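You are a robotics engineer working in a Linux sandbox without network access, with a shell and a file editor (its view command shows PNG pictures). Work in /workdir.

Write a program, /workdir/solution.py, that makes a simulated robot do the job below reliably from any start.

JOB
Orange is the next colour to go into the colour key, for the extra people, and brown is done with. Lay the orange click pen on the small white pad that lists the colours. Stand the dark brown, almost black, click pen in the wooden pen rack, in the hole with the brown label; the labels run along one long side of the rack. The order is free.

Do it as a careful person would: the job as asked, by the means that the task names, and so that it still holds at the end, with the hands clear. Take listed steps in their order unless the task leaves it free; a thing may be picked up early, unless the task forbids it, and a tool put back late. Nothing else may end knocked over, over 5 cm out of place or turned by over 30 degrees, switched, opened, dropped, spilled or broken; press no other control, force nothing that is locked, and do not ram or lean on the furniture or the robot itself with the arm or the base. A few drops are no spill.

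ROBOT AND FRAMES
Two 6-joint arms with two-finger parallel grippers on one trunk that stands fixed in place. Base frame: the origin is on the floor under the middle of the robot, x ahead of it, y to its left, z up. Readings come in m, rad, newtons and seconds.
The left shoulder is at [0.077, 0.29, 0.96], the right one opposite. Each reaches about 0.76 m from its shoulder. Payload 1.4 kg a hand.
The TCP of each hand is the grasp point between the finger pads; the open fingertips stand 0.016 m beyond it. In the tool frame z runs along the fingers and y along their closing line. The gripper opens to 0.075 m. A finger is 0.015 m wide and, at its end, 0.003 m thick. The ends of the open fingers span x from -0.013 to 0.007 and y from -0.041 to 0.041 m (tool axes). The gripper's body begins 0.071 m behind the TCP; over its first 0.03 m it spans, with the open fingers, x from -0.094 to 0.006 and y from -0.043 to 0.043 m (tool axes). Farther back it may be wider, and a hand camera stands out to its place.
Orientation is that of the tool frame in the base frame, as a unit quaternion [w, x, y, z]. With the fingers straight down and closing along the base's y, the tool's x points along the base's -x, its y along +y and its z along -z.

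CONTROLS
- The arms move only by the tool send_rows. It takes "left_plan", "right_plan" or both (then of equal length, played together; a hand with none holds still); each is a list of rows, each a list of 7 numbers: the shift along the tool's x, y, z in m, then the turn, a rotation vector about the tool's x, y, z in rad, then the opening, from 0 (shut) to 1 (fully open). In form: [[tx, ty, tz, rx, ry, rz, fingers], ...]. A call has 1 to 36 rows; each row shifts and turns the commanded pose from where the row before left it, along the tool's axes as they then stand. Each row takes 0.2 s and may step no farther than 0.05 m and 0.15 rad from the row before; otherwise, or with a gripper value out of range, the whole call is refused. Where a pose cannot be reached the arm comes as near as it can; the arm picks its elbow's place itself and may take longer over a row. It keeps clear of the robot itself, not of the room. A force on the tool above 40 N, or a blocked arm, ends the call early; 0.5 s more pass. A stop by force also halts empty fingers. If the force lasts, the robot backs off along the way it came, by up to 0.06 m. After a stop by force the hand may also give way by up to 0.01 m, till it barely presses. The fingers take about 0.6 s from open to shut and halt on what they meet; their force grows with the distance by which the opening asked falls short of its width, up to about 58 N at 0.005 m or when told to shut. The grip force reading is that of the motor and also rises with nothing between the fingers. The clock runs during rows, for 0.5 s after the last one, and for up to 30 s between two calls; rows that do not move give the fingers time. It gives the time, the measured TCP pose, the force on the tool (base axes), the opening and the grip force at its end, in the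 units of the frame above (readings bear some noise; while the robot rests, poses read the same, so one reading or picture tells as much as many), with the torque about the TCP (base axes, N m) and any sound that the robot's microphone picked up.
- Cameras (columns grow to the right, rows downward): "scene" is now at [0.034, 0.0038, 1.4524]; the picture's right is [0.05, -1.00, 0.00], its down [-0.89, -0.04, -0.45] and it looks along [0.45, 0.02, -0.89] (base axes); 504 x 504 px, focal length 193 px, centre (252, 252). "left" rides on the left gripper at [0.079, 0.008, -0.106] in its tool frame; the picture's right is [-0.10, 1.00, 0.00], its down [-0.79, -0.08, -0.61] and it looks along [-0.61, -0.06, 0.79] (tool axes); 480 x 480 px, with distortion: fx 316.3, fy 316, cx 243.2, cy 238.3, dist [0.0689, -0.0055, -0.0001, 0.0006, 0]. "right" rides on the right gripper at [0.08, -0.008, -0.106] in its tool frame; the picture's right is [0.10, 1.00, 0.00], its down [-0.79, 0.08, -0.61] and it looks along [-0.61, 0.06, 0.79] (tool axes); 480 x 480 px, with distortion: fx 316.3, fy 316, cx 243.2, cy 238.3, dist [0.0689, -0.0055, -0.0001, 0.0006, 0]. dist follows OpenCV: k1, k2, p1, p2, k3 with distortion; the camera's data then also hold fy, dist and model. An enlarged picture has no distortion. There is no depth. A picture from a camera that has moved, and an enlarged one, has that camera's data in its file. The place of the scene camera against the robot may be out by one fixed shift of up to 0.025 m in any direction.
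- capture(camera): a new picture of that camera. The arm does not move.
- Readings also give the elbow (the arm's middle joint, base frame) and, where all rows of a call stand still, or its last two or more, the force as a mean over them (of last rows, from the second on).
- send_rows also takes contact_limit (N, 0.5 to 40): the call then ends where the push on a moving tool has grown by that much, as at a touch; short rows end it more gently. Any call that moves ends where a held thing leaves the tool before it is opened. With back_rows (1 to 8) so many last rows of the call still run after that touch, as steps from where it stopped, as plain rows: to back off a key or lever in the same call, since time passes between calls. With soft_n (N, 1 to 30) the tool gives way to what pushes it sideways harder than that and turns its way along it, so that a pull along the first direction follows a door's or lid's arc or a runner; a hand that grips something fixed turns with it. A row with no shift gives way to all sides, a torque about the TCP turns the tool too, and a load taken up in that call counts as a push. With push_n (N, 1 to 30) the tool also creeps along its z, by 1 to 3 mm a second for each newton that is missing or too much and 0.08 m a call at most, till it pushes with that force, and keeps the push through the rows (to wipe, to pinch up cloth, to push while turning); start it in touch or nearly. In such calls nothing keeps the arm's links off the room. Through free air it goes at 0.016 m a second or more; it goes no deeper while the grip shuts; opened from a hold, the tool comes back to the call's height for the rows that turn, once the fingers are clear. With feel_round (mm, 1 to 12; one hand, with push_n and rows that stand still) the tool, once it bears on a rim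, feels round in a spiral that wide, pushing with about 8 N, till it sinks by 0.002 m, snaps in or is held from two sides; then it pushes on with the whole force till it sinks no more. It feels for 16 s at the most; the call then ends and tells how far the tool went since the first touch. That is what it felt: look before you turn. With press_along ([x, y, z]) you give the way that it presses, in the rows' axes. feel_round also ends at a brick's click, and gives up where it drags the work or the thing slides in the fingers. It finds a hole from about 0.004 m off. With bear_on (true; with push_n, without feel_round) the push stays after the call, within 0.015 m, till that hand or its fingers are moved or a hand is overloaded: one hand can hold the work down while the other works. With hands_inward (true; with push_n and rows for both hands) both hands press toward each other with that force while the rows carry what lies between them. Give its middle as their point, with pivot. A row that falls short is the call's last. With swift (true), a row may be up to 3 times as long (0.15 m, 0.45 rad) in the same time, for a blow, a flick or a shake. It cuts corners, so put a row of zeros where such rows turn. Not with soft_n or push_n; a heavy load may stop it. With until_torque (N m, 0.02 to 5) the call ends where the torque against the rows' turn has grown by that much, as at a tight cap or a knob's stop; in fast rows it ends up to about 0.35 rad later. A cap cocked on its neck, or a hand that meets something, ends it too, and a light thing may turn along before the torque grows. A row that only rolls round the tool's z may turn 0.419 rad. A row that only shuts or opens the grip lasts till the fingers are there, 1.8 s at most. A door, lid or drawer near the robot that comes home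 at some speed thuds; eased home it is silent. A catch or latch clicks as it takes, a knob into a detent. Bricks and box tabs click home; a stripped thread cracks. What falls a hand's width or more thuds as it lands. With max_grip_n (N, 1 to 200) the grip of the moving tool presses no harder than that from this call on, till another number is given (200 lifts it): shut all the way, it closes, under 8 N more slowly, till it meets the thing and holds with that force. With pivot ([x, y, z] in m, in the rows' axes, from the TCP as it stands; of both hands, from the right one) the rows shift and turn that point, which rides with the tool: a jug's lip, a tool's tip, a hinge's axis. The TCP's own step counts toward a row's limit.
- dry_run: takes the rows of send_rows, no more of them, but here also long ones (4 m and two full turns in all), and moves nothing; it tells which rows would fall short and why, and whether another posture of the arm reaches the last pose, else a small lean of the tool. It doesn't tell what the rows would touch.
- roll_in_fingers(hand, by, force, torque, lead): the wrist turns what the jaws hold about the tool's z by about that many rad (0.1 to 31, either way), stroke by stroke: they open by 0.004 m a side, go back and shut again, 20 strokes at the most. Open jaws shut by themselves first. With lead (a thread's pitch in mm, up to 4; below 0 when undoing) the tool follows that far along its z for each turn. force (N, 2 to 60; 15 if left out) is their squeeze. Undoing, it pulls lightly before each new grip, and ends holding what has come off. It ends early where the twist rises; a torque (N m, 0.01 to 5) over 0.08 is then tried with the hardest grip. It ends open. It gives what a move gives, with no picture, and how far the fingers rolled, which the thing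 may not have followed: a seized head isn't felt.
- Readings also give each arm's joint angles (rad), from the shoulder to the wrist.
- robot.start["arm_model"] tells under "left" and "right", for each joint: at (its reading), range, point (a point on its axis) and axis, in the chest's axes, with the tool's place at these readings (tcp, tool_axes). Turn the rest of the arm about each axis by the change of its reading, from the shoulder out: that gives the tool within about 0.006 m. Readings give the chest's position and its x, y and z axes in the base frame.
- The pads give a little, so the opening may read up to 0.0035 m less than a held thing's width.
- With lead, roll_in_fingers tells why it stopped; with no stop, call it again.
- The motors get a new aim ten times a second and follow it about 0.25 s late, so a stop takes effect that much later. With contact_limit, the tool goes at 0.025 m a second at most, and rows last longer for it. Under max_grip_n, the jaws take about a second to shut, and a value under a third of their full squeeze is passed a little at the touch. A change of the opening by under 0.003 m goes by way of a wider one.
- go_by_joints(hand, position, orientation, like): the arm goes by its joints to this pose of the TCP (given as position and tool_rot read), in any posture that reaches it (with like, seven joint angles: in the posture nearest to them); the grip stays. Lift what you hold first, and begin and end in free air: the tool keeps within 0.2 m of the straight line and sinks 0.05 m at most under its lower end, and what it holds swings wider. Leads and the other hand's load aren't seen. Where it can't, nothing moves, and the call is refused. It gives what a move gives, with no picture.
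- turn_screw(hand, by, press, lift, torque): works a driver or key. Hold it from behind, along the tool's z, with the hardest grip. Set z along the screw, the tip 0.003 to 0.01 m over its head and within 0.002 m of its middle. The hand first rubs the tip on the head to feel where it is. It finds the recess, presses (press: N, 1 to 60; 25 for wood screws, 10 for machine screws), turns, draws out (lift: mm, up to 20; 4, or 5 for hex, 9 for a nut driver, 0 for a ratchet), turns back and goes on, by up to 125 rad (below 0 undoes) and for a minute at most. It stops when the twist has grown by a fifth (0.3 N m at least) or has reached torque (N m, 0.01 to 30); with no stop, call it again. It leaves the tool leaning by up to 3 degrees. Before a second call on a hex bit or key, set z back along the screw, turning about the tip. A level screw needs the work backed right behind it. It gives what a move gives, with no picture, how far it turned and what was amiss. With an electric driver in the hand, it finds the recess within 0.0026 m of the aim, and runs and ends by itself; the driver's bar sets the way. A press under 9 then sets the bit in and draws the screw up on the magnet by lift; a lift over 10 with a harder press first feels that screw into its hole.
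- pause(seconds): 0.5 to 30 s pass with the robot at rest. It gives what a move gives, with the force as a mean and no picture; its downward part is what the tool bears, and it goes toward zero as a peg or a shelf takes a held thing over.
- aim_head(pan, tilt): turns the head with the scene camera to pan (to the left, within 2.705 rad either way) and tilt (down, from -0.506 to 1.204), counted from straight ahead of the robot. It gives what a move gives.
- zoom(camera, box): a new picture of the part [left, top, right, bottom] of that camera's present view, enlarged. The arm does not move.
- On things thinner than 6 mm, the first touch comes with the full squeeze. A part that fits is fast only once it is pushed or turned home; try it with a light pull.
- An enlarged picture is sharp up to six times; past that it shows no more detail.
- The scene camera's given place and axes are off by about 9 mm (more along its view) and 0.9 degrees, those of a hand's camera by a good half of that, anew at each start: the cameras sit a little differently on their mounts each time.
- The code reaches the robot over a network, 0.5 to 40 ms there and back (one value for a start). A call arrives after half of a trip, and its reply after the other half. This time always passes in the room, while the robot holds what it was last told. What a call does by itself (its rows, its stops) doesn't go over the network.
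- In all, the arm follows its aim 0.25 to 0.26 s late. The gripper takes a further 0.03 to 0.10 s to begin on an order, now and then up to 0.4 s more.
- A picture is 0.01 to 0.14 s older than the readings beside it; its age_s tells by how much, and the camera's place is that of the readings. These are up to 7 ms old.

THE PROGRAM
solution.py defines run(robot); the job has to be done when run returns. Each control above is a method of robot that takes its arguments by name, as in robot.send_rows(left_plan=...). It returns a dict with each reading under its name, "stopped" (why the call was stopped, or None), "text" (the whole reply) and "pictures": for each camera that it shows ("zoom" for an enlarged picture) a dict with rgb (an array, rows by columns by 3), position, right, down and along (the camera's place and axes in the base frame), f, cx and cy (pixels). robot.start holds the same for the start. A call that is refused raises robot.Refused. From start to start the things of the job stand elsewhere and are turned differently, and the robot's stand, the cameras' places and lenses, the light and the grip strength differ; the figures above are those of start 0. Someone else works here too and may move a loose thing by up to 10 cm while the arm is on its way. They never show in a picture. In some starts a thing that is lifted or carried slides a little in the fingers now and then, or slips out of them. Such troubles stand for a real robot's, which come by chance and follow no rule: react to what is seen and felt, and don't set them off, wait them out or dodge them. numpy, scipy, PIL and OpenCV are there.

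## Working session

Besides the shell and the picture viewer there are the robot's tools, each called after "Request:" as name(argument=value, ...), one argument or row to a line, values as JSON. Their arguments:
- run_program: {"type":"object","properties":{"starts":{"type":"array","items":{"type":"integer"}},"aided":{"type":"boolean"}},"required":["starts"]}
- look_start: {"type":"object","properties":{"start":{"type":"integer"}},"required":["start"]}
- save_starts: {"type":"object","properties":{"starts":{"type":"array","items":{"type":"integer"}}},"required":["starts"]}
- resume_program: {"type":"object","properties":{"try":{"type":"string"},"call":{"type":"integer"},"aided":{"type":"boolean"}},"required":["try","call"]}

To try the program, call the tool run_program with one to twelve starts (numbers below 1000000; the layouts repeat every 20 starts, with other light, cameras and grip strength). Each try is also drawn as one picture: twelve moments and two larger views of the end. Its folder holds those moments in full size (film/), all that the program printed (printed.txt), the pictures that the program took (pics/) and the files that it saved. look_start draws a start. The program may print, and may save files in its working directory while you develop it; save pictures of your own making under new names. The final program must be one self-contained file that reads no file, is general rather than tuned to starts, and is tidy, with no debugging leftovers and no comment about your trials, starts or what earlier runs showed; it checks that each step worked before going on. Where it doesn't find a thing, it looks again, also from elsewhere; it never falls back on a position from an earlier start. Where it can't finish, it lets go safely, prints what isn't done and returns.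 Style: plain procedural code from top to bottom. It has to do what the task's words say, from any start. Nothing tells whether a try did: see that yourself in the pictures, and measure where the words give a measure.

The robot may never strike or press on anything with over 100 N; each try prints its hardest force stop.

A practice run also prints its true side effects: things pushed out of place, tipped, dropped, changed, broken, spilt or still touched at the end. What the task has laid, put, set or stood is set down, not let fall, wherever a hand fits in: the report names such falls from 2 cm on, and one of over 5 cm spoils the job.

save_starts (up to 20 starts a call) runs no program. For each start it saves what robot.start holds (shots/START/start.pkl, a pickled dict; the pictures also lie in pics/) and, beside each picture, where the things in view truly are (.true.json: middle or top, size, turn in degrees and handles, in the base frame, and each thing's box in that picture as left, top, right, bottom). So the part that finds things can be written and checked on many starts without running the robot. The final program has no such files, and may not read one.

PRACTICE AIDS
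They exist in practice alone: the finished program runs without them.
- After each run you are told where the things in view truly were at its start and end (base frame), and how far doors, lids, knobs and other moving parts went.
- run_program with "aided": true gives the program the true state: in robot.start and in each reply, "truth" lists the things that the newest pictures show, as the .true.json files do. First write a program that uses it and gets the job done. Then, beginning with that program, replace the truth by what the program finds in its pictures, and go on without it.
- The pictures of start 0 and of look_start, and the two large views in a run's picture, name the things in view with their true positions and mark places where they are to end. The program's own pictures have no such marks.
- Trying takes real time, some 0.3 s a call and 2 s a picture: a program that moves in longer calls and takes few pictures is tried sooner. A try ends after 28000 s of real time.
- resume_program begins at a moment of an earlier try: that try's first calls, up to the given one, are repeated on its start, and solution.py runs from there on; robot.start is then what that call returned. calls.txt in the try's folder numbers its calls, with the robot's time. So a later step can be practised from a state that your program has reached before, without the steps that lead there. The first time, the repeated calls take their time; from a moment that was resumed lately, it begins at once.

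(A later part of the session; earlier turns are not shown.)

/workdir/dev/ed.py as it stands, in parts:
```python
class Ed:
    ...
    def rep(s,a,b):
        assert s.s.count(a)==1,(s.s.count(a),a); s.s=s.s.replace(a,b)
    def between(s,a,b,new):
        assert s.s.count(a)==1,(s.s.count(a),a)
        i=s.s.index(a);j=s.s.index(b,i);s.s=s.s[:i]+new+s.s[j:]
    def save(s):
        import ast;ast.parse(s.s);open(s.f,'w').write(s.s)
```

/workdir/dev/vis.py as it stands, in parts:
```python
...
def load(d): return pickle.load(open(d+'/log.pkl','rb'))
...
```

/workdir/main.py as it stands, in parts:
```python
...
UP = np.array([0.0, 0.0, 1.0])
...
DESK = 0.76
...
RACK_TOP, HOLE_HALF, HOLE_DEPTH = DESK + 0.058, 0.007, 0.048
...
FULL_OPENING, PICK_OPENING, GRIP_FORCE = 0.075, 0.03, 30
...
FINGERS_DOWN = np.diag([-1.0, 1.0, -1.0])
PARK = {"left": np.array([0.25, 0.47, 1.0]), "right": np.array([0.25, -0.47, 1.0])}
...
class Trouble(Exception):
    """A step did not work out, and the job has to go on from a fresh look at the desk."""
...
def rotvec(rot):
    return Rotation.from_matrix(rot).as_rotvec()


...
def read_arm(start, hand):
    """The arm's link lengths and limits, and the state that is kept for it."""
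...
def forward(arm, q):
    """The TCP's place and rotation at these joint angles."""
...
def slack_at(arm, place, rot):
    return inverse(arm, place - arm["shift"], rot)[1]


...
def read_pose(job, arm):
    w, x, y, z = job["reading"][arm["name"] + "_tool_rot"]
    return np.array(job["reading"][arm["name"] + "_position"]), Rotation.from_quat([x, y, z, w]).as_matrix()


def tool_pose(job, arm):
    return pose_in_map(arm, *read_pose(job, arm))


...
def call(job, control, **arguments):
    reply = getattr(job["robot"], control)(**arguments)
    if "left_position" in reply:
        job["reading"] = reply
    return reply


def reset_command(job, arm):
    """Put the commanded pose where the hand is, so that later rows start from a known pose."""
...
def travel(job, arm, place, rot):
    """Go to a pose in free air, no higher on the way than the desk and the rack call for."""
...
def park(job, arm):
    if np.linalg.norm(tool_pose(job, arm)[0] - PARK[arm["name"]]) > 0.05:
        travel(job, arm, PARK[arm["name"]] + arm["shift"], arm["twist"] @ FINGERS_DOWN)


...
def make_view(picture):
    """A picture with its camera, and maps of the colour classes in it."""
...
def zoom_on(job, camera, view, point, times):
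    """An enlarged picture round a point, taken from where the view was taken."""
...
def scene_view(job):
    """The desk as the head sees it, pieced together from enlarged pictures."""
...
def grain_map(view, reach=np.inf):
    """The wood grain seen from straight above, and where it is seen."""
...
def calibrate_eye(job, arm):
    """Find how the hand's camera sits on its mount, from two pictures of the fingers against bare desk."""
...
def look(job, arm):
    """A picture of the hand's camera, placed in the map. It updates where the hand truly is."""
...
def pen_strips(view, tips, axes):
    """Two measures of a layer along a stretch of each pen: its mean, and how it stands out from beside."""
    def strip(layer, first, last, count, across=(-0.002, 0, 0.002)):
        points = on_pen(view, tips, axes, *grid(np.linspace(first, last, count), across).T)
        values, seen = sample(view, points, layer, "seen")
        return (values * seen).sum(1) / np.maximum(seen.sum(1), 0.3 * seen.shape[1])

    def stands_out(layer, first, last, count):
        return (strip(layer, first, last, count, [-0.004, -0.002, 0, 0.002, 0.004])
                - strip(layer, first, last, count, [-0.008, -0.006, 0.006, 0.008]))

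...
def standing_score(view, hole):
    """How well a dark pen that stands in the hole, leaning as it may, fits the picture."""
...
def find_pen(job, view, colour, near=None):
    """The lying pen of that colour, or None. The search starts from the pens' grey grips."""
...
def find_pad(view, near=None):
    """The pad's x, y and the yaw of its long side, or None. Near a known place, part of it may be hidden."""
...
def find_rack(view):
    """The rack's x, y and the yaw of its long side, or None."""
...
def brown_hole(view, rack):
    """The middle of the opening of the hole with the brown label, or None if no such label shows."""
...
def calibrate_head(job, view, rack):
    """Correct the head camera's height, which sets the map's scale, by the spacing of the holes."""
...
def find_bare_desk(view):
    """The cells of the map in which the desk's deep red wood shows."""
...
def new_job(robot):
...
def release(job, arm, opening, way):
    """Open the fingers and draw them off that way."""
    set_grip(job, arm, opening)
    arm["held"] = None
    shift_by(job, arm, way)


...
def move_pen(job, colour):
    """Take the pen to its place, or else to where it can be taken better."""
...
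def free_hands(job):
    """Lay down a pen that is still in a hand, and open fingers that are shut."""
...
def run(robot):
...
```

```bash
cd /workdir; cat dev/build.sh dev/instr.py dev/rec.py dev/off.py dev/cases.py dev/evalp.py dev/ed.py dev/tile.py
```

```text
#!/bin/sh
cd /workdir; cat main.py $1 dev/instr.py dev/rec.py > solution.py; python3 -c "import ast;ast.parse(open('solution.py').read())"

# ---- dev instrumentation
def _truth(name):
    for n,k,r in reversed(_rec.log):
        if n!='tag' and 'truth' in r:
            for t in r['truth']:
                if t['name']==name: return np.array(t.get('centre') or t.get('top')), t['yaw'], t.get('tilt')
def _wrap(name, fmt):
    f=globals()[name]
    def g(*a,**k):
        r=f(*a,**k)
        try: T(name, fmt(r,*a,**k))
        except Exception as e: T(name,'fmt error',repr(e))
        return r
    globals()[name]=g
def _mm(v): return np.round(np.array(v)*1000,1)
def _deg(R): return np.round(rotvec(R)/DEG,1)
def _pen(p): return None if p is None else f"{_mm(middle_of(p))} {yaw_of(p['axis'])/DEG:.1f}"
def _pose(p): return None if p is None else f"{_mm(p[:2])} {p[2]/DEG:.1f}"
def _lk(r,job,arm):
    _rec.tag(('look',arm['name'],r['axes'],r['place'],r['sure'],r['seen']>0))
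    return f"{arm['name']} sure={r['sure']} shift{_mm(arm['shift'])} twist{_deg(arm['twist'])} at{_mm(tool_pose(job,arm)[0])}"
_wrap('look',_lk)
_wrap('find_pen',lambda r,job,view,c,near=None:f"{c} {_pen(r)} {'' if r is None else round(float(lying_score(view,c,r['tip'][None],r['axis'][None])[0]),2)}")
_wrap('find_pad',lambda r,v,*a:f"{_pose(r)} {'' if r is None else round(float(pad_score(v,r[None])[0]),2)}")
def _sv(r,job):
    _rec.tag(('survey',job['head']['axes'],job['head']['place'].copy(),job['rack'],job['hole'],job['pad'],job['pens']))
    return f"rack {_pose(job['rack'])} hole {job['hole']}"
_wrap('survey',_sv)
_wrap('calibrate_eye',lambda r,job,arm:f"{arm['name']} {_mm(arm['eye'][0])}")
_wrap('settle',lambda r,job,arm,p,R,*a,**k:f"miss{_mm(tool_pose(job,arm)[0]-p)} {_deg(tool_pose(job,arm)[1]@R.T)}")
_wrap('glide',lambda r,job,arm,p,R:f"miss{_mm(tool_pose(job,arm)[0]-p)} F{job['reading'][arm['name']+'_wrist_force']}")
_wrap('touch_down',lambda r,job,arm,p,R,s:f"miss{_mm(tool_pose(job,arm)[0]-p)} F{job['reading'][arm['name']+'_wrist_force']}")
_wrap('set_grip',lambda r,job,arm,o:f"{o} w{job['reading'][arm['name']+'_width']} f{job['reading'][arm['name']+'_grip_force']} at{_mm(tool_pose(job,arm)[0])}")
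def _g(g):
    ax=g['frame'][:,0];f=np.sign(ax[0]);return f"f{f:+.0f} lean{np.degrees(np.arcsin(ax[2]*f)):.0f} s{(g['tip']-PINCH)@ax*1000:.0f} deep{-(g['tip']-PINCH)@g['frame'][:,2]*1000:.1f}"
_wrap('plan_move',lambda r,job,c:f"{c} {r[0]['name']} {_g(r[1])} roll{r[2]/DEG:.0f} "+('' if r[3] is None else f"via {_pen(dict(tip=r[3]['tip'],axis=r[3]['frame'][:,0]))}"))
_wrap('take_pen',lambda r,job,arm,*a:_g(arm['held']))
_wrap('standing_score',lambda r,*a:f"{r:.2f}")
def _mh(r,job,arm,views):
    _rec.tag(('held',[(v['axes'],v['place'].copy()) for v in views],r,job['hole']))
    c=_truth('brown click pen')[0]-np.r_[_truth('brown rack hole')[0][:2],RACK_TOP] if _truth('brown click pen') else None
    return f"tip{_mm(r['tip']-job['hole'])} tilt{np.round(r['axis'][:2]/DEG,1)} err{None if c is None else _mm(r['tip']-0.067*r['axis']-job['hole']-c)} g{[round(float(grip_score(v,r['tip'][None],r['axis'][None])[0]),2) for v in views]} {_g(arm['held'])} shift{_mm(arm['shift'])}"
_wrap('measure_held_pen',_mh)
_wrap('watch_from_side',lambda r,job,sv:f"{refine_rack(r,job['rack'])[1]:.2f} {_mm(r['place']-sv['place'])}")
_wrap('watch_from_head',lambda r,job:f"{refine_rack(r,job['rack'])[1]:.2f} {_mm(job['hole'])}")
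_print=print
def _tinit(s,*a):
    Exception.__init__(s,*a);T('TROUBLE',*a)
Trouble.__init__=_tinit


# ---- dev recorder
import pickle as _pickle, time as _time, traceback as _tb
def _slim(r):
    if not r.get('pictures'): return r
    return dict(r, pictures={c: dict(p, rgb=cv2.imencode('.jpg', p['rgb'][..., ::-1], [cv2.IMWRITE_JPEG_QUALITY, 98, cv2.IMWRITE_JPEG_SAMPLING_FACTOR, cv2.IMWRITE_JPEG_SAMPLING_FACTOR_444])[1]) for c, p in r['pictures'].items()})
class _Rec:
    def __init__(s, robot):
        s._r = robot; s.start = robot.start; s.Refused = robot.Refused; s.log = [('start', {}, robot.start)]
    def __getattr__(s, n):
        def f(**k):
            r = getattr(s._r, n)(**k); s.log.append((n, k, _slim(r))); return r
        return f
    def tag(s, t): s.log.append(('tag', t, None))
_run = run
def run(robot):
    import sys
    np.set_printoptions(precision=4, suppress=True, linewidth=200)
    r = _Rec(robot); t = _time.time()
    with open('trace.txt', 'w', buffering=1) as f:
        globals()['_trace'] = f; globals()['_rec'] = r
        try: _run(r)
        except Exception: print(_tb.format_exc())
        finally: _pickle.dump(r.log, open('log.pkl', 'wb')); print('real', round(_time.time() - t), file=f)
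def T(*a):
    print(len([1 for e in _rec.log if e[0] != 'tag']) - 1, *a, file=_trace)
import sys,pickle,time;sys.path[:0]=['.','dev']
from main import *
import main
np.set_printoptions(precision=4,suppress=True,linewidth=200)
from tile import tile
def events(d):
    """yield (kind, view, truthdict, ctx)"""
    log=pickle.load(open(d+'/log.pkl','rb'))
    for n,k,r in log:
        if n!='tag':
            for p in (r.get('pictures') or {}).values():
                if p['rgb'].ndim<3: p['rgb']=cv2.imdecode(p['rgb'],1)[...,::-1].copy()
    return log
def tr(r): return {t['name']:t for t in r.get('truth',[])}
def draw_pen(view,pen,im=None,sc=1):
    im=np.clip(view['rgb'],0,255).astype(np.uint8)[...,::-1].copy() if im is None else im
    if sc!=1: im=cv2.resize(im,None,fx=sc,fy=sc,interpolation=cv2.INTER_CUBIC)
    if pen is None: return im
    al=np.r_[np.arange(0,0.143,0.004)];
    for sd in(-1,1):
        for p in project(view,on_pen(view,pen['tip'][None],pen['axis'][None],al,sd*pen_radius(al))[0]): cv2.circle(im,tuple(int(c) for c in p*sc),0,(0,255,0),1)
    for a in(0.0115,0.0415):
        ac=np.linspace(-0.005,0.005,5)
        for p in project(view,on_pen(view,pen['tip'][None],pen['axis'][None],a+0*ac,ac)[0]): cv2.circle(im,tuple(int(c) for c in p*sc),0,(0,255,255),1)
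    return im
def looks(log):
    """hand views with their registered pose and a rebuilt seen mask"""
    last=None;i=0
    for n,k,r in log:
        if n!='tag': i+=1
        if n=='capture': last=(i-1,r)
        if n=='tag' and k[0]=='look':
            v=dict(make_view(last[1]['pictures'][k[1]]),axes=k[2],place=k[3],sure=k[4])
            if len(k)>5: v['seen']=k[5].astype(np.float32)
            yield last[0],v,tr(last[1])
def surveys(log):
    i=0;z=[]
    for n,k,r in log:
        if n!='tag': i+=1
        if n=='zoom' and k['camera']=='scene' and k['box'][2]-k['box'][0]==126: z.append(r)
        if n=='tag' and k[0]=='survey':
            t=[r['pictures']['zoom'] for r in z[-6:]];T={}
            for r in z[-6:]: T.update(tr(r))
            rgb=np.vstack([np.hstack([x['rgb'] for x in t[j:j+3]]) for j in(0,3)])
            yield i-1,dict(make_view(dict(t[0],rgb=rgb)),axes=k[1],place=k[2]),T,k
"""collect (raw picture, pose, seen, truth-in-map) cases from logs into dev/cases/*.pkl"""
from off import *
import glob,os
os.makedirs('dev/cases',exist_ok=True)
def tpen(t,off):
    a=heading(np.array(t['yaw']*DEG));return {'tip':np.array(t['centre'])+0.067*a+off,'axis':a}
def collect(d):
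    log=pickle.load(open(d+'/log.pkl','rb'));out=[];T={};z=[];i=-1;off=None;seen_keys=set()
    for n,k,r in log:
        if n!='tag': i+=1;T.update(tr(r));fresh=tr(r)
        if n=='capture': last=r
        if n=='zoom' and k['camera']=='scene' and k['box'][2]-k['box'][0]==126: z.append(r)
        if n!='tag' or k[0] not in('survey','look') or 'brown rack hole' not in T: continue
        if k[0]=='survey':
            if k[4] is not None and k[5] is not None and off is None:
                h=np.array(T['brown rack hole']['top']);p=np.array(T['color key pad']['centre'])
                a,b=complex(*h[:2]),complex(*p[:2]);A,B=complex(*k[4][:2]),complex(*k[5][:2]);m=(B-A)/(b-a)
                off=lambda c,a=a,A=A,m=m:np.array([(A+(complex(*c[:2])-a)*m).real,(A+(complex(*c[:2])-a)*m).imag,c[2]])
            pics=[r['pictures']['zoom'] for r in z[-6:]];c=dict(kind='survey',pics=pics,axes=k[1],place=k[2])
        else: c=dict(kind='look',pics=[last['pictures'][k[1]]],axes=k[2],place=k[3],sure=k[4],seen=np.packbits(k[5]) if len(k)>5 else None)
        if off is None: continue
        c['pens']={}
        for col in('orange','brown'):
            t=T[col+' click pen'];c['pens'][col]=dict(tpen(t,off(np.array(t['centre']))-np.array(t['centre'])),z=t['centre'][2],tilt=t.get('tilt'))
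        t=T['color key pad'];c['pad']=np.r_[off(np.array(t['centre']))[:2],(t['yaw']+90)*DEG];c['hole']=off(np.r_[T['brown rack hole']['top'][:2],RACK_TOP]);c['name']=f"{d.split('/')[1]}:{i}"
        key=(c['kind'],tuple(np.round(c['place'],2)),str([(np.round(p['tip'],3)) for p in c['pens'].values()]))
        if key not in seen_keys: out.append(c);seen_keys.add(key)
    pickle.dump(out,open('dev/cases/'+d.split('/')[1]+'.pkl','wb'))
def view_of(c):
    dec=lambda p:p['rgb'] if p['rgb'].ndim==3 else cv2.imdecode(p['rgb'],1)[...,::-1]
    t=c['pics'];rgb=dec(t[0]) if len(t)==1 else np.vstack([np.hstack([dec(x) for x in t[j:j+3]]) for j in(0,3)])
    v=dict(make_view(dict(t[0],rgb=rgb)),axes=c['axes'],place=c['place'].copy())
    if c.get('seen') is not None: v['seen']=np.unpackbits(c['seen']).reshape(480,480).astype(np.float32)
    return v
def all_cases(pat='*'):
    for f in sorted(glob.glob(f'dev/cases/{pat}.pkl')): yield from pickle.load(open(f,'rb'))
if __name__=='__main__':
    for d in sorted(glob.glob('runs/*')):
        if int(d[5:8])>=9 and os.path.exists(d+'/log.pkl') and not os.path.exists('dev/cases/'+d.split('/')[1]+'.pkl'): collect(d)
from cases import *
import sys
pat=sys.argv[1] if len(sys.argv)>1 else '*'
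o=main.search;res=[]
def spy(*a,**k): res.append(o(*a,**k));return res[-1]
main.search=spy
def cmp(p,t):
    if p is None: return 'NONE(%.2f)'%res[-1][1]
    d=middle_of(p)-middle_of(t);return '%.2f a%.0f s%.0f y%.0f'%(res[-1][1],d@t['axis']*1000,d@np.cross(UP,t['axis'])*1000,((yaw_of(p['axis'])-yaw_of(t['axis']))/DEG+180)%360-180)
for c in all_cases(pat):
    v=view_of(c);out=f"{c['name']:16}{c['kind'][0]}";job={'pad':c['pad']}
    if c['kind']=='survey':
        hide(v,[project(v,placed(hand_points(FULL_OPENING),PARK[h],FINGERS_DOWN)) for h in PARK],61)
    for col,t in c['pens'].items():
        lies=t['z']<0.773
        if c['kind']=='survey':
            if lies: out+=f" | {col[0]} {cmp(find_pen(job,v,col),t)}"
            w=dict(v,grey=v['grey'].copy())
            if lies:
                for p in project(v,pen_points(t['tip'],t['axis'])): cv2.circle(w['grey'],tuple(int(x) for x in p),20,0,-1)
            find_pen(job,w,col);out+=' false %.2f'%res[-1][1]
        elif lies and np.linalg.norm((middle_of(t)-at_height(v['place'],v['axes'][2]-0.4*v['axes'][1],DESK))[:2])<0.09:
            out+=f" | {col[0]} {cmp(find_pen(job,v,col,middle_of(t)),t)}"
    if c['kind']=='survey' or c['pens']['orange']['z']>0.775:
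        p=find_pad(v,None if c['kind']=='survey' else c['pad']);out+=' | pad %.2f %s'%(res[-1][1],None if p is None else (in_thing(c['pad'],p)*1000).round())
    if '|' in out: print(out)
class Ed:
    def __init__(s,f='/workdir/main.py'): s.f=f;s.s=open(f).read()
    def rep(s,a,b):
        assert s.s.count(a)==1,(s.s.count(a),a); s.s=s.s.replace(a,b)
    def between(s,a,b,new):
        assert s.s.count(a)==1,(s.s.count(a),a)
        i=s.s.index(a);j=s.s.index(b,i);s.s=s.s[:i]+new+s.s[j:]
    def save(s):
        import ast;ast.parse(s.s);open(s.f,'w').write(s.s)
import sys,cv2,numpy as np,os
def tile(ims,n,out,labels=None,size=None):
    H=max(i.shape[0] for i in ims);W=max(i.shape[1] for i in ims)
    o=[]
    for k,i in enumerate(ims):
        c=np.zeros((H,W,3),np.uint8);c[:i.shape[0],:i.shape[1]]=i if i.ndim==3 else i[...,None]
        if size: c=cv2.resize(c,(size,int(size*H/W)),interpolation=cv2.INTER_AREA)
        if labels: cv2.putText(c,str(labels[k]),(4,16),0,0.5,(0,255,255),1)
        o.append(c)
    while len(o)%n:o.append(0*o[0])
    cv2.imwrite(out,np.vstack([np.hstack(o[i:i+n]) for i in range(0,len(o),n)]))
if __name__=='__main__':
    n=int(sys.argv[1]);size=int(sys.argv[2]);fs=sys.argv[3:]
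    tile([cv2.imread(f) for f in fs],n,'dev/t.png',[f.split('/')[1][:3]+' '+os.path.basename(f)[:-4] for f in fs],size or None)
```

```bash
cd /workdir; nproc; ls dev/cases; time python3 dev/cases.py; cd /workdir; time python3 dev/evalp.py 2>&1 | cut -c1-170
```

```text
2
009_start3.pkl
011_start0.pkl
011_start2.pkl
011_start4.pkl
011_start5.pkl
011_start6.pkl
011_start7.pkl
009_start3:13   s | o 0.71 a1 s-0 y0 false 0.19 | b 0.75 a2 s-1 y1 false 0.40 | pad 0.98 [0. 0.]
009_start3:21   l | o 0.72 a2 s0 y-0
009_start3:25   l | o 0.61 a2 s0 y-0
009_start3:30   l | pad 0.41 [1. 1.]
009_start3:32   l | pad 0.52 [1. 0.]
009_start3:34   l | pad 0.40 [ 0. -0.]
009_start3:44   s | o 0.76 a2 s0 y1 false 0.19 | b 0.75 a1 s-1 y1 false 0.40 | pad 0.92 [-0.  0.]
009_start3:46   l | b 0.81 a2 s1 y0
009_start3:50   l | b 0.77 a1 s-1 y1
011_start0:13   s | o 0.74 a-1 s2 y-0 false 0.18 | b 0.79 a1 s1 y-0 false 0.40 | pad 0.76 [-0.  0.]
011_start2:13   s | o 0.71 a1 s-1 y-2 false 0.17 | b 0.72 a-1 s2 y-2 false 0.38 | pad 0.83 [-0. -0.]
011_start2:21   l | o 0.75 a1 s-2 y-1
011_start2:25   l | o 0.63 a1 s-2 y-1
011_start2:30   l | pad 0.42 [ 1. -1.]
011_start2:32   l | pad 0.36 [-2. -1.]
011_start2:42   s | o 0.71 a1 s1 y-2 false 0.19 | b 0.72 a-1 s2 y-2 false 0.39 | pad 0.80 [ 0. -1.]
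011_start4:13   s | o 0.77 a3 s0 y-0 false 0.15 | b 0.78 a-0 s-1 y1 false 0.40 | pad 0.99 [0. 0.]
011_start4:21   l | o 0.79 a2 s-0 y-0
011_start4:25   l | o 0.72 a3 s-0 y1
011_start4:30   l | pad 0.53 [1. 0.]
011_start4:32   l | pad 0.46 [ 0. -0.]
011_start4:34   l | pad 0.49 [1. 0.]
011_start4:44   s | o 0.67 a3 s0 y-1 false 0.18 | b 0.78 a0 s-1 y1 false 0.40 | pad 0.93 [ 0. -0.]
011_start5:13   s | o 0.71 a2 s-1 y1 false 0.18 | b 0.79 a-1 s-1 y-0 false 0.45 | pad 0.97 [0. 0.]
011_start5:21   l | o 0.78 a2 s-1 y1
011_start5:24   l | o 0.61 a2 s-0 y0
011_start5:29   l | pad 0.70 [1. 1.]
011_start5:31   l | pad 0.65 [-0.  1.]
011_start5:41   s | o 0.78 a2 s1 y-1 false 0.18 | b 0.79 a-1 s-1 y-0 false 0.45 | pad 0.95 [0. 0.]
011_start6:13   s | o 0.73 a3 s-0 y-1 false 0.16 | b 0.78 a1 s-0 y0 false 0.40 | pad 0.99 [-0. -0.]
011_start6:21   l | o 0.49 a4 s-0 y-1
011_start6:25   l | o 0.42 a6 s-0 y-1
011_start6:34   l | o 0.47 a3 s-0 y-0
011_start6:37   l | o 0.42 a4 s-0 y-1
011_start6:77   l | o 0.52 a3 s-0 y-0
011_start6:89   l | o 0.48 a3 s-0 y-0
011_start6:145  l | o 0.44 a2 s-0 y-0
011_start7:13   s | o 0.69 a3 s-1 y0 false 0.14 | b 0.78 a2 s0 y-1 false 0.46 | pad 1.00 [-0. -0.]
011_start7:21   l | o 0.73 a2 s-0 y-1
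011_start7:25   l | o 0.57 a2 s-0 y-1
011_start7:30   l | pad 0.40 [-1.  0.]
011_start7:32   l | pad 0.44 [-1.  1.]
011_start7:42   s | o 0.68 a2 s-1 y0 false 0.14 | b 0.79 a2 s0 y-1 false 0.46 | pad 0.94 [-0.  0.]
real	0m1.017s
user	0m1.059s
sys	0m0.140s

real	9m2.534s
user	8m58.178s
sys	0m7.201s
```

```bash
cd /workdir; cat > /tmp/e1.py <<'EOF'
from ed import Ed
e=Ed()
e.rep('''def call(job, control, **arguments):
    reply = getattr(job["robot"], control)(**arguments)
''','''def call(job, control, **arguments):
    try:
        reply = getattr(job["robot"], control)(**arguments)
    except job["robot"].Refused as refusal:
        raise Trouble(f"{control} was refused ({refusal})") from refusal
''')
e.rep('''    except job["robot"].Refused:
        pass
''','''    except Trouble as trouble:
        print(f"Going on from the {arm['name']} arm's reading, as {trouble}.")
''')
e.between('''    q, rows = arm["q"], []
''','''def set_grip''','''    q, rows, reached = arm["q"], [], []
    place, rot = forward(arm, q)
    for goal in path:
        goal_place, goal_rot = forward(arm, goal)
        count = int(max(np.linalg.norm(goal_place - place) / stride, np.abs(goal - q).max() / 0.13,
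                        np.linalg.norm(rotvec(rot.T @ goal_rot)) / 0.125)) + 1
        for q in np.linspace(q, goal, count + 1)[1:]:
            next_place, next_rot = forward(arm, q)
            rows.append([*(rot.T @ (next_place - place)).tolist(), *rotvec(rot.T @ next_rot).tolist(),
                         arm["opening"] / FULL_OPENING])
            reached.append(q)
            place, rot = next_place, next_rot
    for i in range(0, len(rows), 36):
        reply = call(job, "send_rows", **{arm["name"] + "_plan": rows[i:i + 36]})
        if reply["stopped"] or "out of reach" in reply["text"]:
            reset_command(job, arm)
            raise Trouble(f"the {arm['name']} arm stopped: {reply['stopped'] or 'out of reach'}")
        arm["q"] = reached[i:i + 36][-1]


''')
e.rep('''    """Two measures of a layer along a stretch of each pen: its mean, and how it stands out from beside."""
''','''    """Two measures of a layer along a stretch of each pen: its mean, and how it stands out from either side."""
''')
e.rep('''        return (strip(layer, first, last, count, [-0.004, -0.002, 0, 0.002, 0.004])
                - strip(layer, first, last, count, [-0.008, -0.006, 0.006, 0.008]))
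''','''        beside = [strip(layer, first, last, count, [side * 0.006, side * 0.008]) for side in (-1, 1)]
        return strip(layer, first, last, count, [-0.004, -0.002, 0, 0.002, 0.004]) - np.array(beside)
''')
e.rep('''    grip = stands_out("dark", 0.014, 0.040, 6)
    barrel = stands_out("orange", 0.043, 0.091, 10) if colour == "orange" else stands_out("plain", 0.043, 0.130, 12)
''','''    grip = stands_out("dark", 0.014, 0.040, 6)
    barrel = stands_out("orange", 0.043, 0.091, 10) if colour == "orange" else stands_out("plain", 0.043, 0.130, 12)
    grip, barrel = ([0.8, 0.2] @ np.sort(sides, 0) for sides in (grip, barrel))
''')
e.rep('''0.6 * stands_out("grey", 0.013, 0.040, 7) +''','''0.6 * stands_out("grey", 0.013, 0.040, 7).mean(0) +''')
e.rep('''        tips = hole + (HOLE_DEPTH + 0.012) * axes * [1, 1, 0] / 2 * 1.4 - HOLE_DEPTH * UP
        dark = pen_strips(view, tips, axes)[1]("dark", 0.052, 0.130, 16)
''','''        tips = hole + HOLE_DEPTH * (0.75 * axes - 0.25 * UP)
        dark = pen_strips(view, tips, axes)[1]("dark", 0.052, 0.130, 16).min(0)
''')
e.between('def survey(job):','def new_job','''def note_things(job, view):
    """Add to the job those of the missing things that this view shows."""
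    if job["hole"] is None:
        rack = find_rack(view)
        if rack is not None:
            job.update(rack=rack, hole=brown_hole(view, rack))
    if job["pad"] is None:
        job["pad"] = find_pad(view)
    if job["standing"] is not None and job["hole"] is not None and not job["stands"]:
        job.update(standing=job["hole"], stands=standing_score(view, job["hole"]) > 0.35)
    for colour in ("orange",) if job["stands"] else ("orange", "brown"):
        job["pens"][colour] = job["pens"][colour] or find_pen(job, view, colour)
    if job["pens"]["brown"] is not None:
        job["standing"] = None


def all_found(job):
    return (all(thing is not None for thing in (job["pad"], job["hole"], job["pens"]["orange"]))
            and (job["stands"] or job["pens"]["brown"] is not None))


def survey(job):
    """Park both hands and find all the things anew."""
    for arm in job["arms"].values():
        park(job, arm)
    view = scene_view(job)
    rack = None if job["calibrated"] else find_rack(view)
    if rack is not None:
        calibrate_head(job, zoom_on(job, "scene", job["head"], np.r_[rack[:2], RACK_TOP], 5), rack)
        view["place"], job["calibrated"] = job["head"]["place"].copy(), True
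    job.update(grain=grain_map(view)[0], bare=find_bare_desk(view), rack=None, hole=None, pad=None, stands=False,
               pens={"orange": None, "brown": None})
    note_things(job, view)


def look_around(job):
    """Seek what the head has not found with the hands' cameras, from several places."""
    for arm in job["arms"].values():
        arm["opening"] = FULL_OPENING
        for place in LOOKOUTS * [1, np.sign(PARK[arm["name"]][1]), 1]:
            if not all_found(job):
                travel(job, arm, place, FINGERS_DOWN)
                view = look(job, arm)
                if view["sure"]:
                    note_things(job, view)
        park(job, arm)


''')
e.rep('''JOINTS = [0, 1''','''LOOKOUTS = np.array([[0.30, 0.36, 1.0], [0.46, 0.32, 1.0], [0.46, 0.10, 1.0], [0.30, 0.12, 1.0]])
JOINTS = [0, 1''')
e.between('def new_job(robot):','# ---------------------------------------------------------------- planning','''def new_job(robot):
    job = {"robot": robot, "reading": robot.start, "rack": None, "standing": None, "calibrated": False,
           "detours": {"orange": 0, "brown": 0},
           "arms": {hand: read_arm(robot.start, hand) for hand in ("right", "left")}}
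    for arm in job["arms"].values():
        reset_command(job, arm)
    call(job, "aim_head", pan=0.0, tilt=1.03)
    job["head"] = make_view(call(job, "capture", camera="scene")["pictures"]["scene"])
    return job


''')
e.rep('''def is_done(job, colour):''','''def give_up(job, arm):
    """Lower a pen that is still in the hand till it touches something, let go of it, and park the hand."""
    if arm["opening"] == 0:
        place, rot = tool_pose(job, arm)
        down = [*(-0.01 * UP @ read_pose(job, arm)[1]).tolist(), 0, 0, 0, 0]
        rows = [down] * int(np.clip((place[2] - DESK) / 0.01, 1, 36))
        call(job, "send_rows", contact_limit=8, **{arm["name"] + "_plan": rows})
        reset_command(job, arm)
        release(job, arm, PICK_OPENING, -0.06 * rot[:, 2])
    park(job, arm)


def is_done(job, colour):''')
e.between('def run(robot):','''    for colour in undone:
        print''','''def run(robot):
    job = new_job(robot)
    tries, undone = {"orange": 0, "brown": 0}, ["orange", "brown"]
    for _ in range(24):
        try:
            free_hands(job)
            survey(job)
            for arm in job["arms"].values():
                if arm["eye"] is None:
                    calibrate_eye(job, arm)
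                    park(job, arm)
            if not all_found(job):
                look_around(job)
            undone = [colour for colour in tries if not is_done(job, colour)]
            open_tasks = [colour for colour in undone if tries[colour] < 8]
            if not open_tasks:
                break
            colour = min(open_tasks, key=lambda c: tries[c] // 3)
            tries[colour] += 1
            move_pen(job, colour)
        except Trouble as trouble:
            print(f"Looking again, as {trouble}.")
    for arm in job["arms"].values():
        try:
            give_up(job, arm)
        except Trouble as trouble:
            print(f"The {arm['name']} hand is not parked, as {trouble}.")
''')
e.save()
EOF
PYTHONPATH=dev python3 /tmp/e1.py && python3 - <<'EOF'
import sys;sys.path[:0]=['.','dev']
from main import *
import pickle
st=pickle.load(open('shots/0/start.pkl','rb'))
for h in PARK:
    arm=read_arm(st,h)
    print([round(float(slack_at(arm,p*[1,np.sign(PARK[h][1]),1],FINGERS_DOWN)),2) for p in LOOKOUTS])
EOF
(timeout 280 python3 dev/evalp.py '011_start[67]' > /tmp/a.txt 2>&1 & timeout 280 python3 dev/evalp.py '011_start[25]' > /tmp/b.txt 2>&1; wait); cat /tmp/a.txt /tmp/b.txt | grep -v 'l | pad' | cut -c1-150
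```

```text
[0.14, -0.19, -0.54, 0.11]
[0.14, -0.2, -0.56, 0.11]
011_start6:13   s | o 0.68 a3 s-1 y0 false 0.16 | b 0.78 a2 s-0 y0 false 0.16 | pad 0.99 [-0. -0.]
011_start6:21   l | o 0.49 a4 s-0 y-1
011_start6:25   l | o 0.41 a2 s-1 y-0
011_start6:34   l | o 0.47 a3 s-0 y-0
011_start6:37   l | o 0.42 a1 s0 y-1
011_start6:77   l | o 0.52 a3 s-0 y-0
011_start6:89   l | o 0.48 a3 s-0 y-0
011_start6:145  l | o 0.44 a2 s-0 y-0
011_start7:13   s | o 0.63 a3 s-1 y0 false 0.14 | b 0.77 a2 s0 y-1 false 0.26 | pad 1.00 [-0. -0.]
011_start7:21   l | o 0.71 a2 s-1 y-0
011_start7:25   l | o 0.57 a2 s-0 y-1
011_start7:42   s | o 0.64 a2 s-2 y3 false 0.14 | b 0.78 a1 s-0 y-1 false 0.26 | pad 0.94 [-0.  0.]
011_start2:13   s | o 0.69 a1 s-1 y-2 false 0.14 | b 0.71 a-0 s2 y-2 false 0.20 | pad 0.83 [-0. -0.]
011_start2:21   l | o 0.75 a1 s-2 y-1
011_start2:25   l | o 0.62 a1 s-2 y-0
011_start2:42   s | o 0.70 a1 s1 y-3 false 0.16 | b 0.70 a-0 s2 y-1 false 0.23 | pad 0.80 [ 0. -1.]
011_start5:13   s | o 0.68 a2 s-1 y1 false 0.15 | b 0.79 a-0 s-0 y-0 false 0.22 | pad 0.97 [0. 0.]
011_start5:21   l | o 0.78 a2 s-1 y1
011_start5:24   l | o 0.61 a2 s-0 y0
011_start5:41   s | o 0.78 a2 s1 y-1 false 0.15 | b 0.79 a-1 s-1 y-1 false 0.28 | pad 0.95 [0. 0.]
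```

```bash
cd /workdir; cat > /tmp/e1.py <<'EOF'
from ed import Ed
e=Ed()
e.rep('''[[0.30, 0.36, 1.0], [0.46, 0.32, 1.0], [0.46, 0.10, 1.0], [0.30, 0.12, 1.0]]''','''[[0.26, 0.34, 0.96], [0.37, 0.22, 0.93], [0.25, 0.10, 0.96]]''')
e.rep('''    if score < 0.33:
        return None
    tip, axis''','''    if score < (0.3 if colour == "orange" else 0.45):
        return None
    tip, axis''')
e.save()
EOF
PYTHONPATH=dev python3 /tmp/e1.py && python3 - <<'EOF'
import sys;sys.path[:0]=['.','dev']
from main import *
import pickle,json
st=pickle.load(open('shots/0/start.pkl','rb'))
for h in PARK:
    arm=read_arm(st,h)
    print([round(float(slack_at(arm,p*[1,np.sign(PARK[h][1]),1],FINGERS_DOWN)),2) for p in LOOKOUTS])
EOF
cat dev/layouts.py | head -30; python3 dev/layouts.py | head -30; dev/build.sh
```

```text
[0.29, 0.35, 0.29]
[0.29, 0.35, 0.29]
import json,glob,numpy as np
def things(s):
    d={}
    for f in glob.glob(f'shots/{s}/pics/*.true.json'):
        for t in json.load(open(f))['things']: d[t['name']]=t
    return d
if __name__=='__main__':
  for s in range(20):
    d=things(s)
    def g(n):
        t=d.get(n)
        return '   -   ' if t is None else '(%.3f %.3f %4d)'%(*(t.get('centre') or t.get('top'))[:2],t['yaw'])
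    print(s,'O',g('orange click pen'),'B',g('brown click pen'),'P',g('color key pad'),'H',g('brown rack hole'))
0 O (0.498 -0.135  164) B (0.418 -0.001 -179) P (0.655 -0.121   59) H (0.412 0.210  -45)
1 O (0.490 -0.087  -58) B (0.443 0.029 -151) P (0.640 -0.278   42) H (0.377 0.175  -45)
2 O (0.413 -0.107 -155) B (0.332 -0.028  -81) P (0.605 -0.232   -6) H (0.342 0.139  -45)
3 O (0.441 -0.024   87) B (0.316 0.056  124) P (0.593 -0.262   95) H (0.377 0.175  -45)
4 O (0.413 -0.086  -77) B (0.296 -0.037   60) P (0.576 -0.203 -167) H (0.342 0.139  -45)
5 O (0.447 0.040   85) B (0.285 0.085  174) P (0.541 -0.118 -133) H (0.342 0.210  -45)
6 O (0.396 -0.115  104) B (0.476 -0.007   37) P (0.650 -0.220   50) H (0.377 0.175  -45)
7 O (0.417 0.031   70) B (0.340 0.054 -131) P (0.563 -0.081  157) H (0.377 0.246  -45)
8 O (0.586 -0.054  -37) B (0.340 0.070  -36) P (0.579 -0.183 -143) H (0.377 0.175  -45)
9 O (0.493 -0.019   75) B (0.377 0.036   -2) P (0.647 -0.243 -127) H (0.377 0.175  -45)
10 O (0.356 -0.014 -101) B (0.308 0.067 -107) P (0.482 -0.103  120) H (0.342 0.210  -45)
11 O (0.499 -0.102   -4) B (0.316 0.010  -21) P (0.653 -0.224  -82) H (0.377 0.104  -45)
12 O (0.447 -0.189    5) B (0.352 -0.086  -48) P (0.640 -0.355   49) H (0.377 0.104  -45)
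13 O (0.381 -0.134  124) B (0.336 -0.156  -42) P (0.644 -0.278  108) H (0.377 0.104  -45)
14 O (0.418 0.037  139) B (0.360 -0.133  -12) P (0.576 -0.137  -81) H (0.306 0.175  -45)
15 O (0.514 -0.020  136) B (0.377 -0.078   -9) P (0.618 -0.222   98) H (0.412 0.139  -45)
16 O (0.400 -0.149   42) B (0.369 -0.004  -34) P (0.652 -0.257  -65) H (0.342 0.139  -45)
17 O (0.507 -0.117   58) B (0.377 -0.128 -120) P (0.605 -0.228  -52) H (0.342 0.139  -45)
18 O (0.413 -0.078    0) B (0.497 0.040   -9) P (0.612 -0.164  -80) H (0.377 0.175  -45)
19 O (0.398 -0.038   63) B (0.303 -0.092  -51) P (0.516 -0.123   57) H (0.341 0.139  -45)
```

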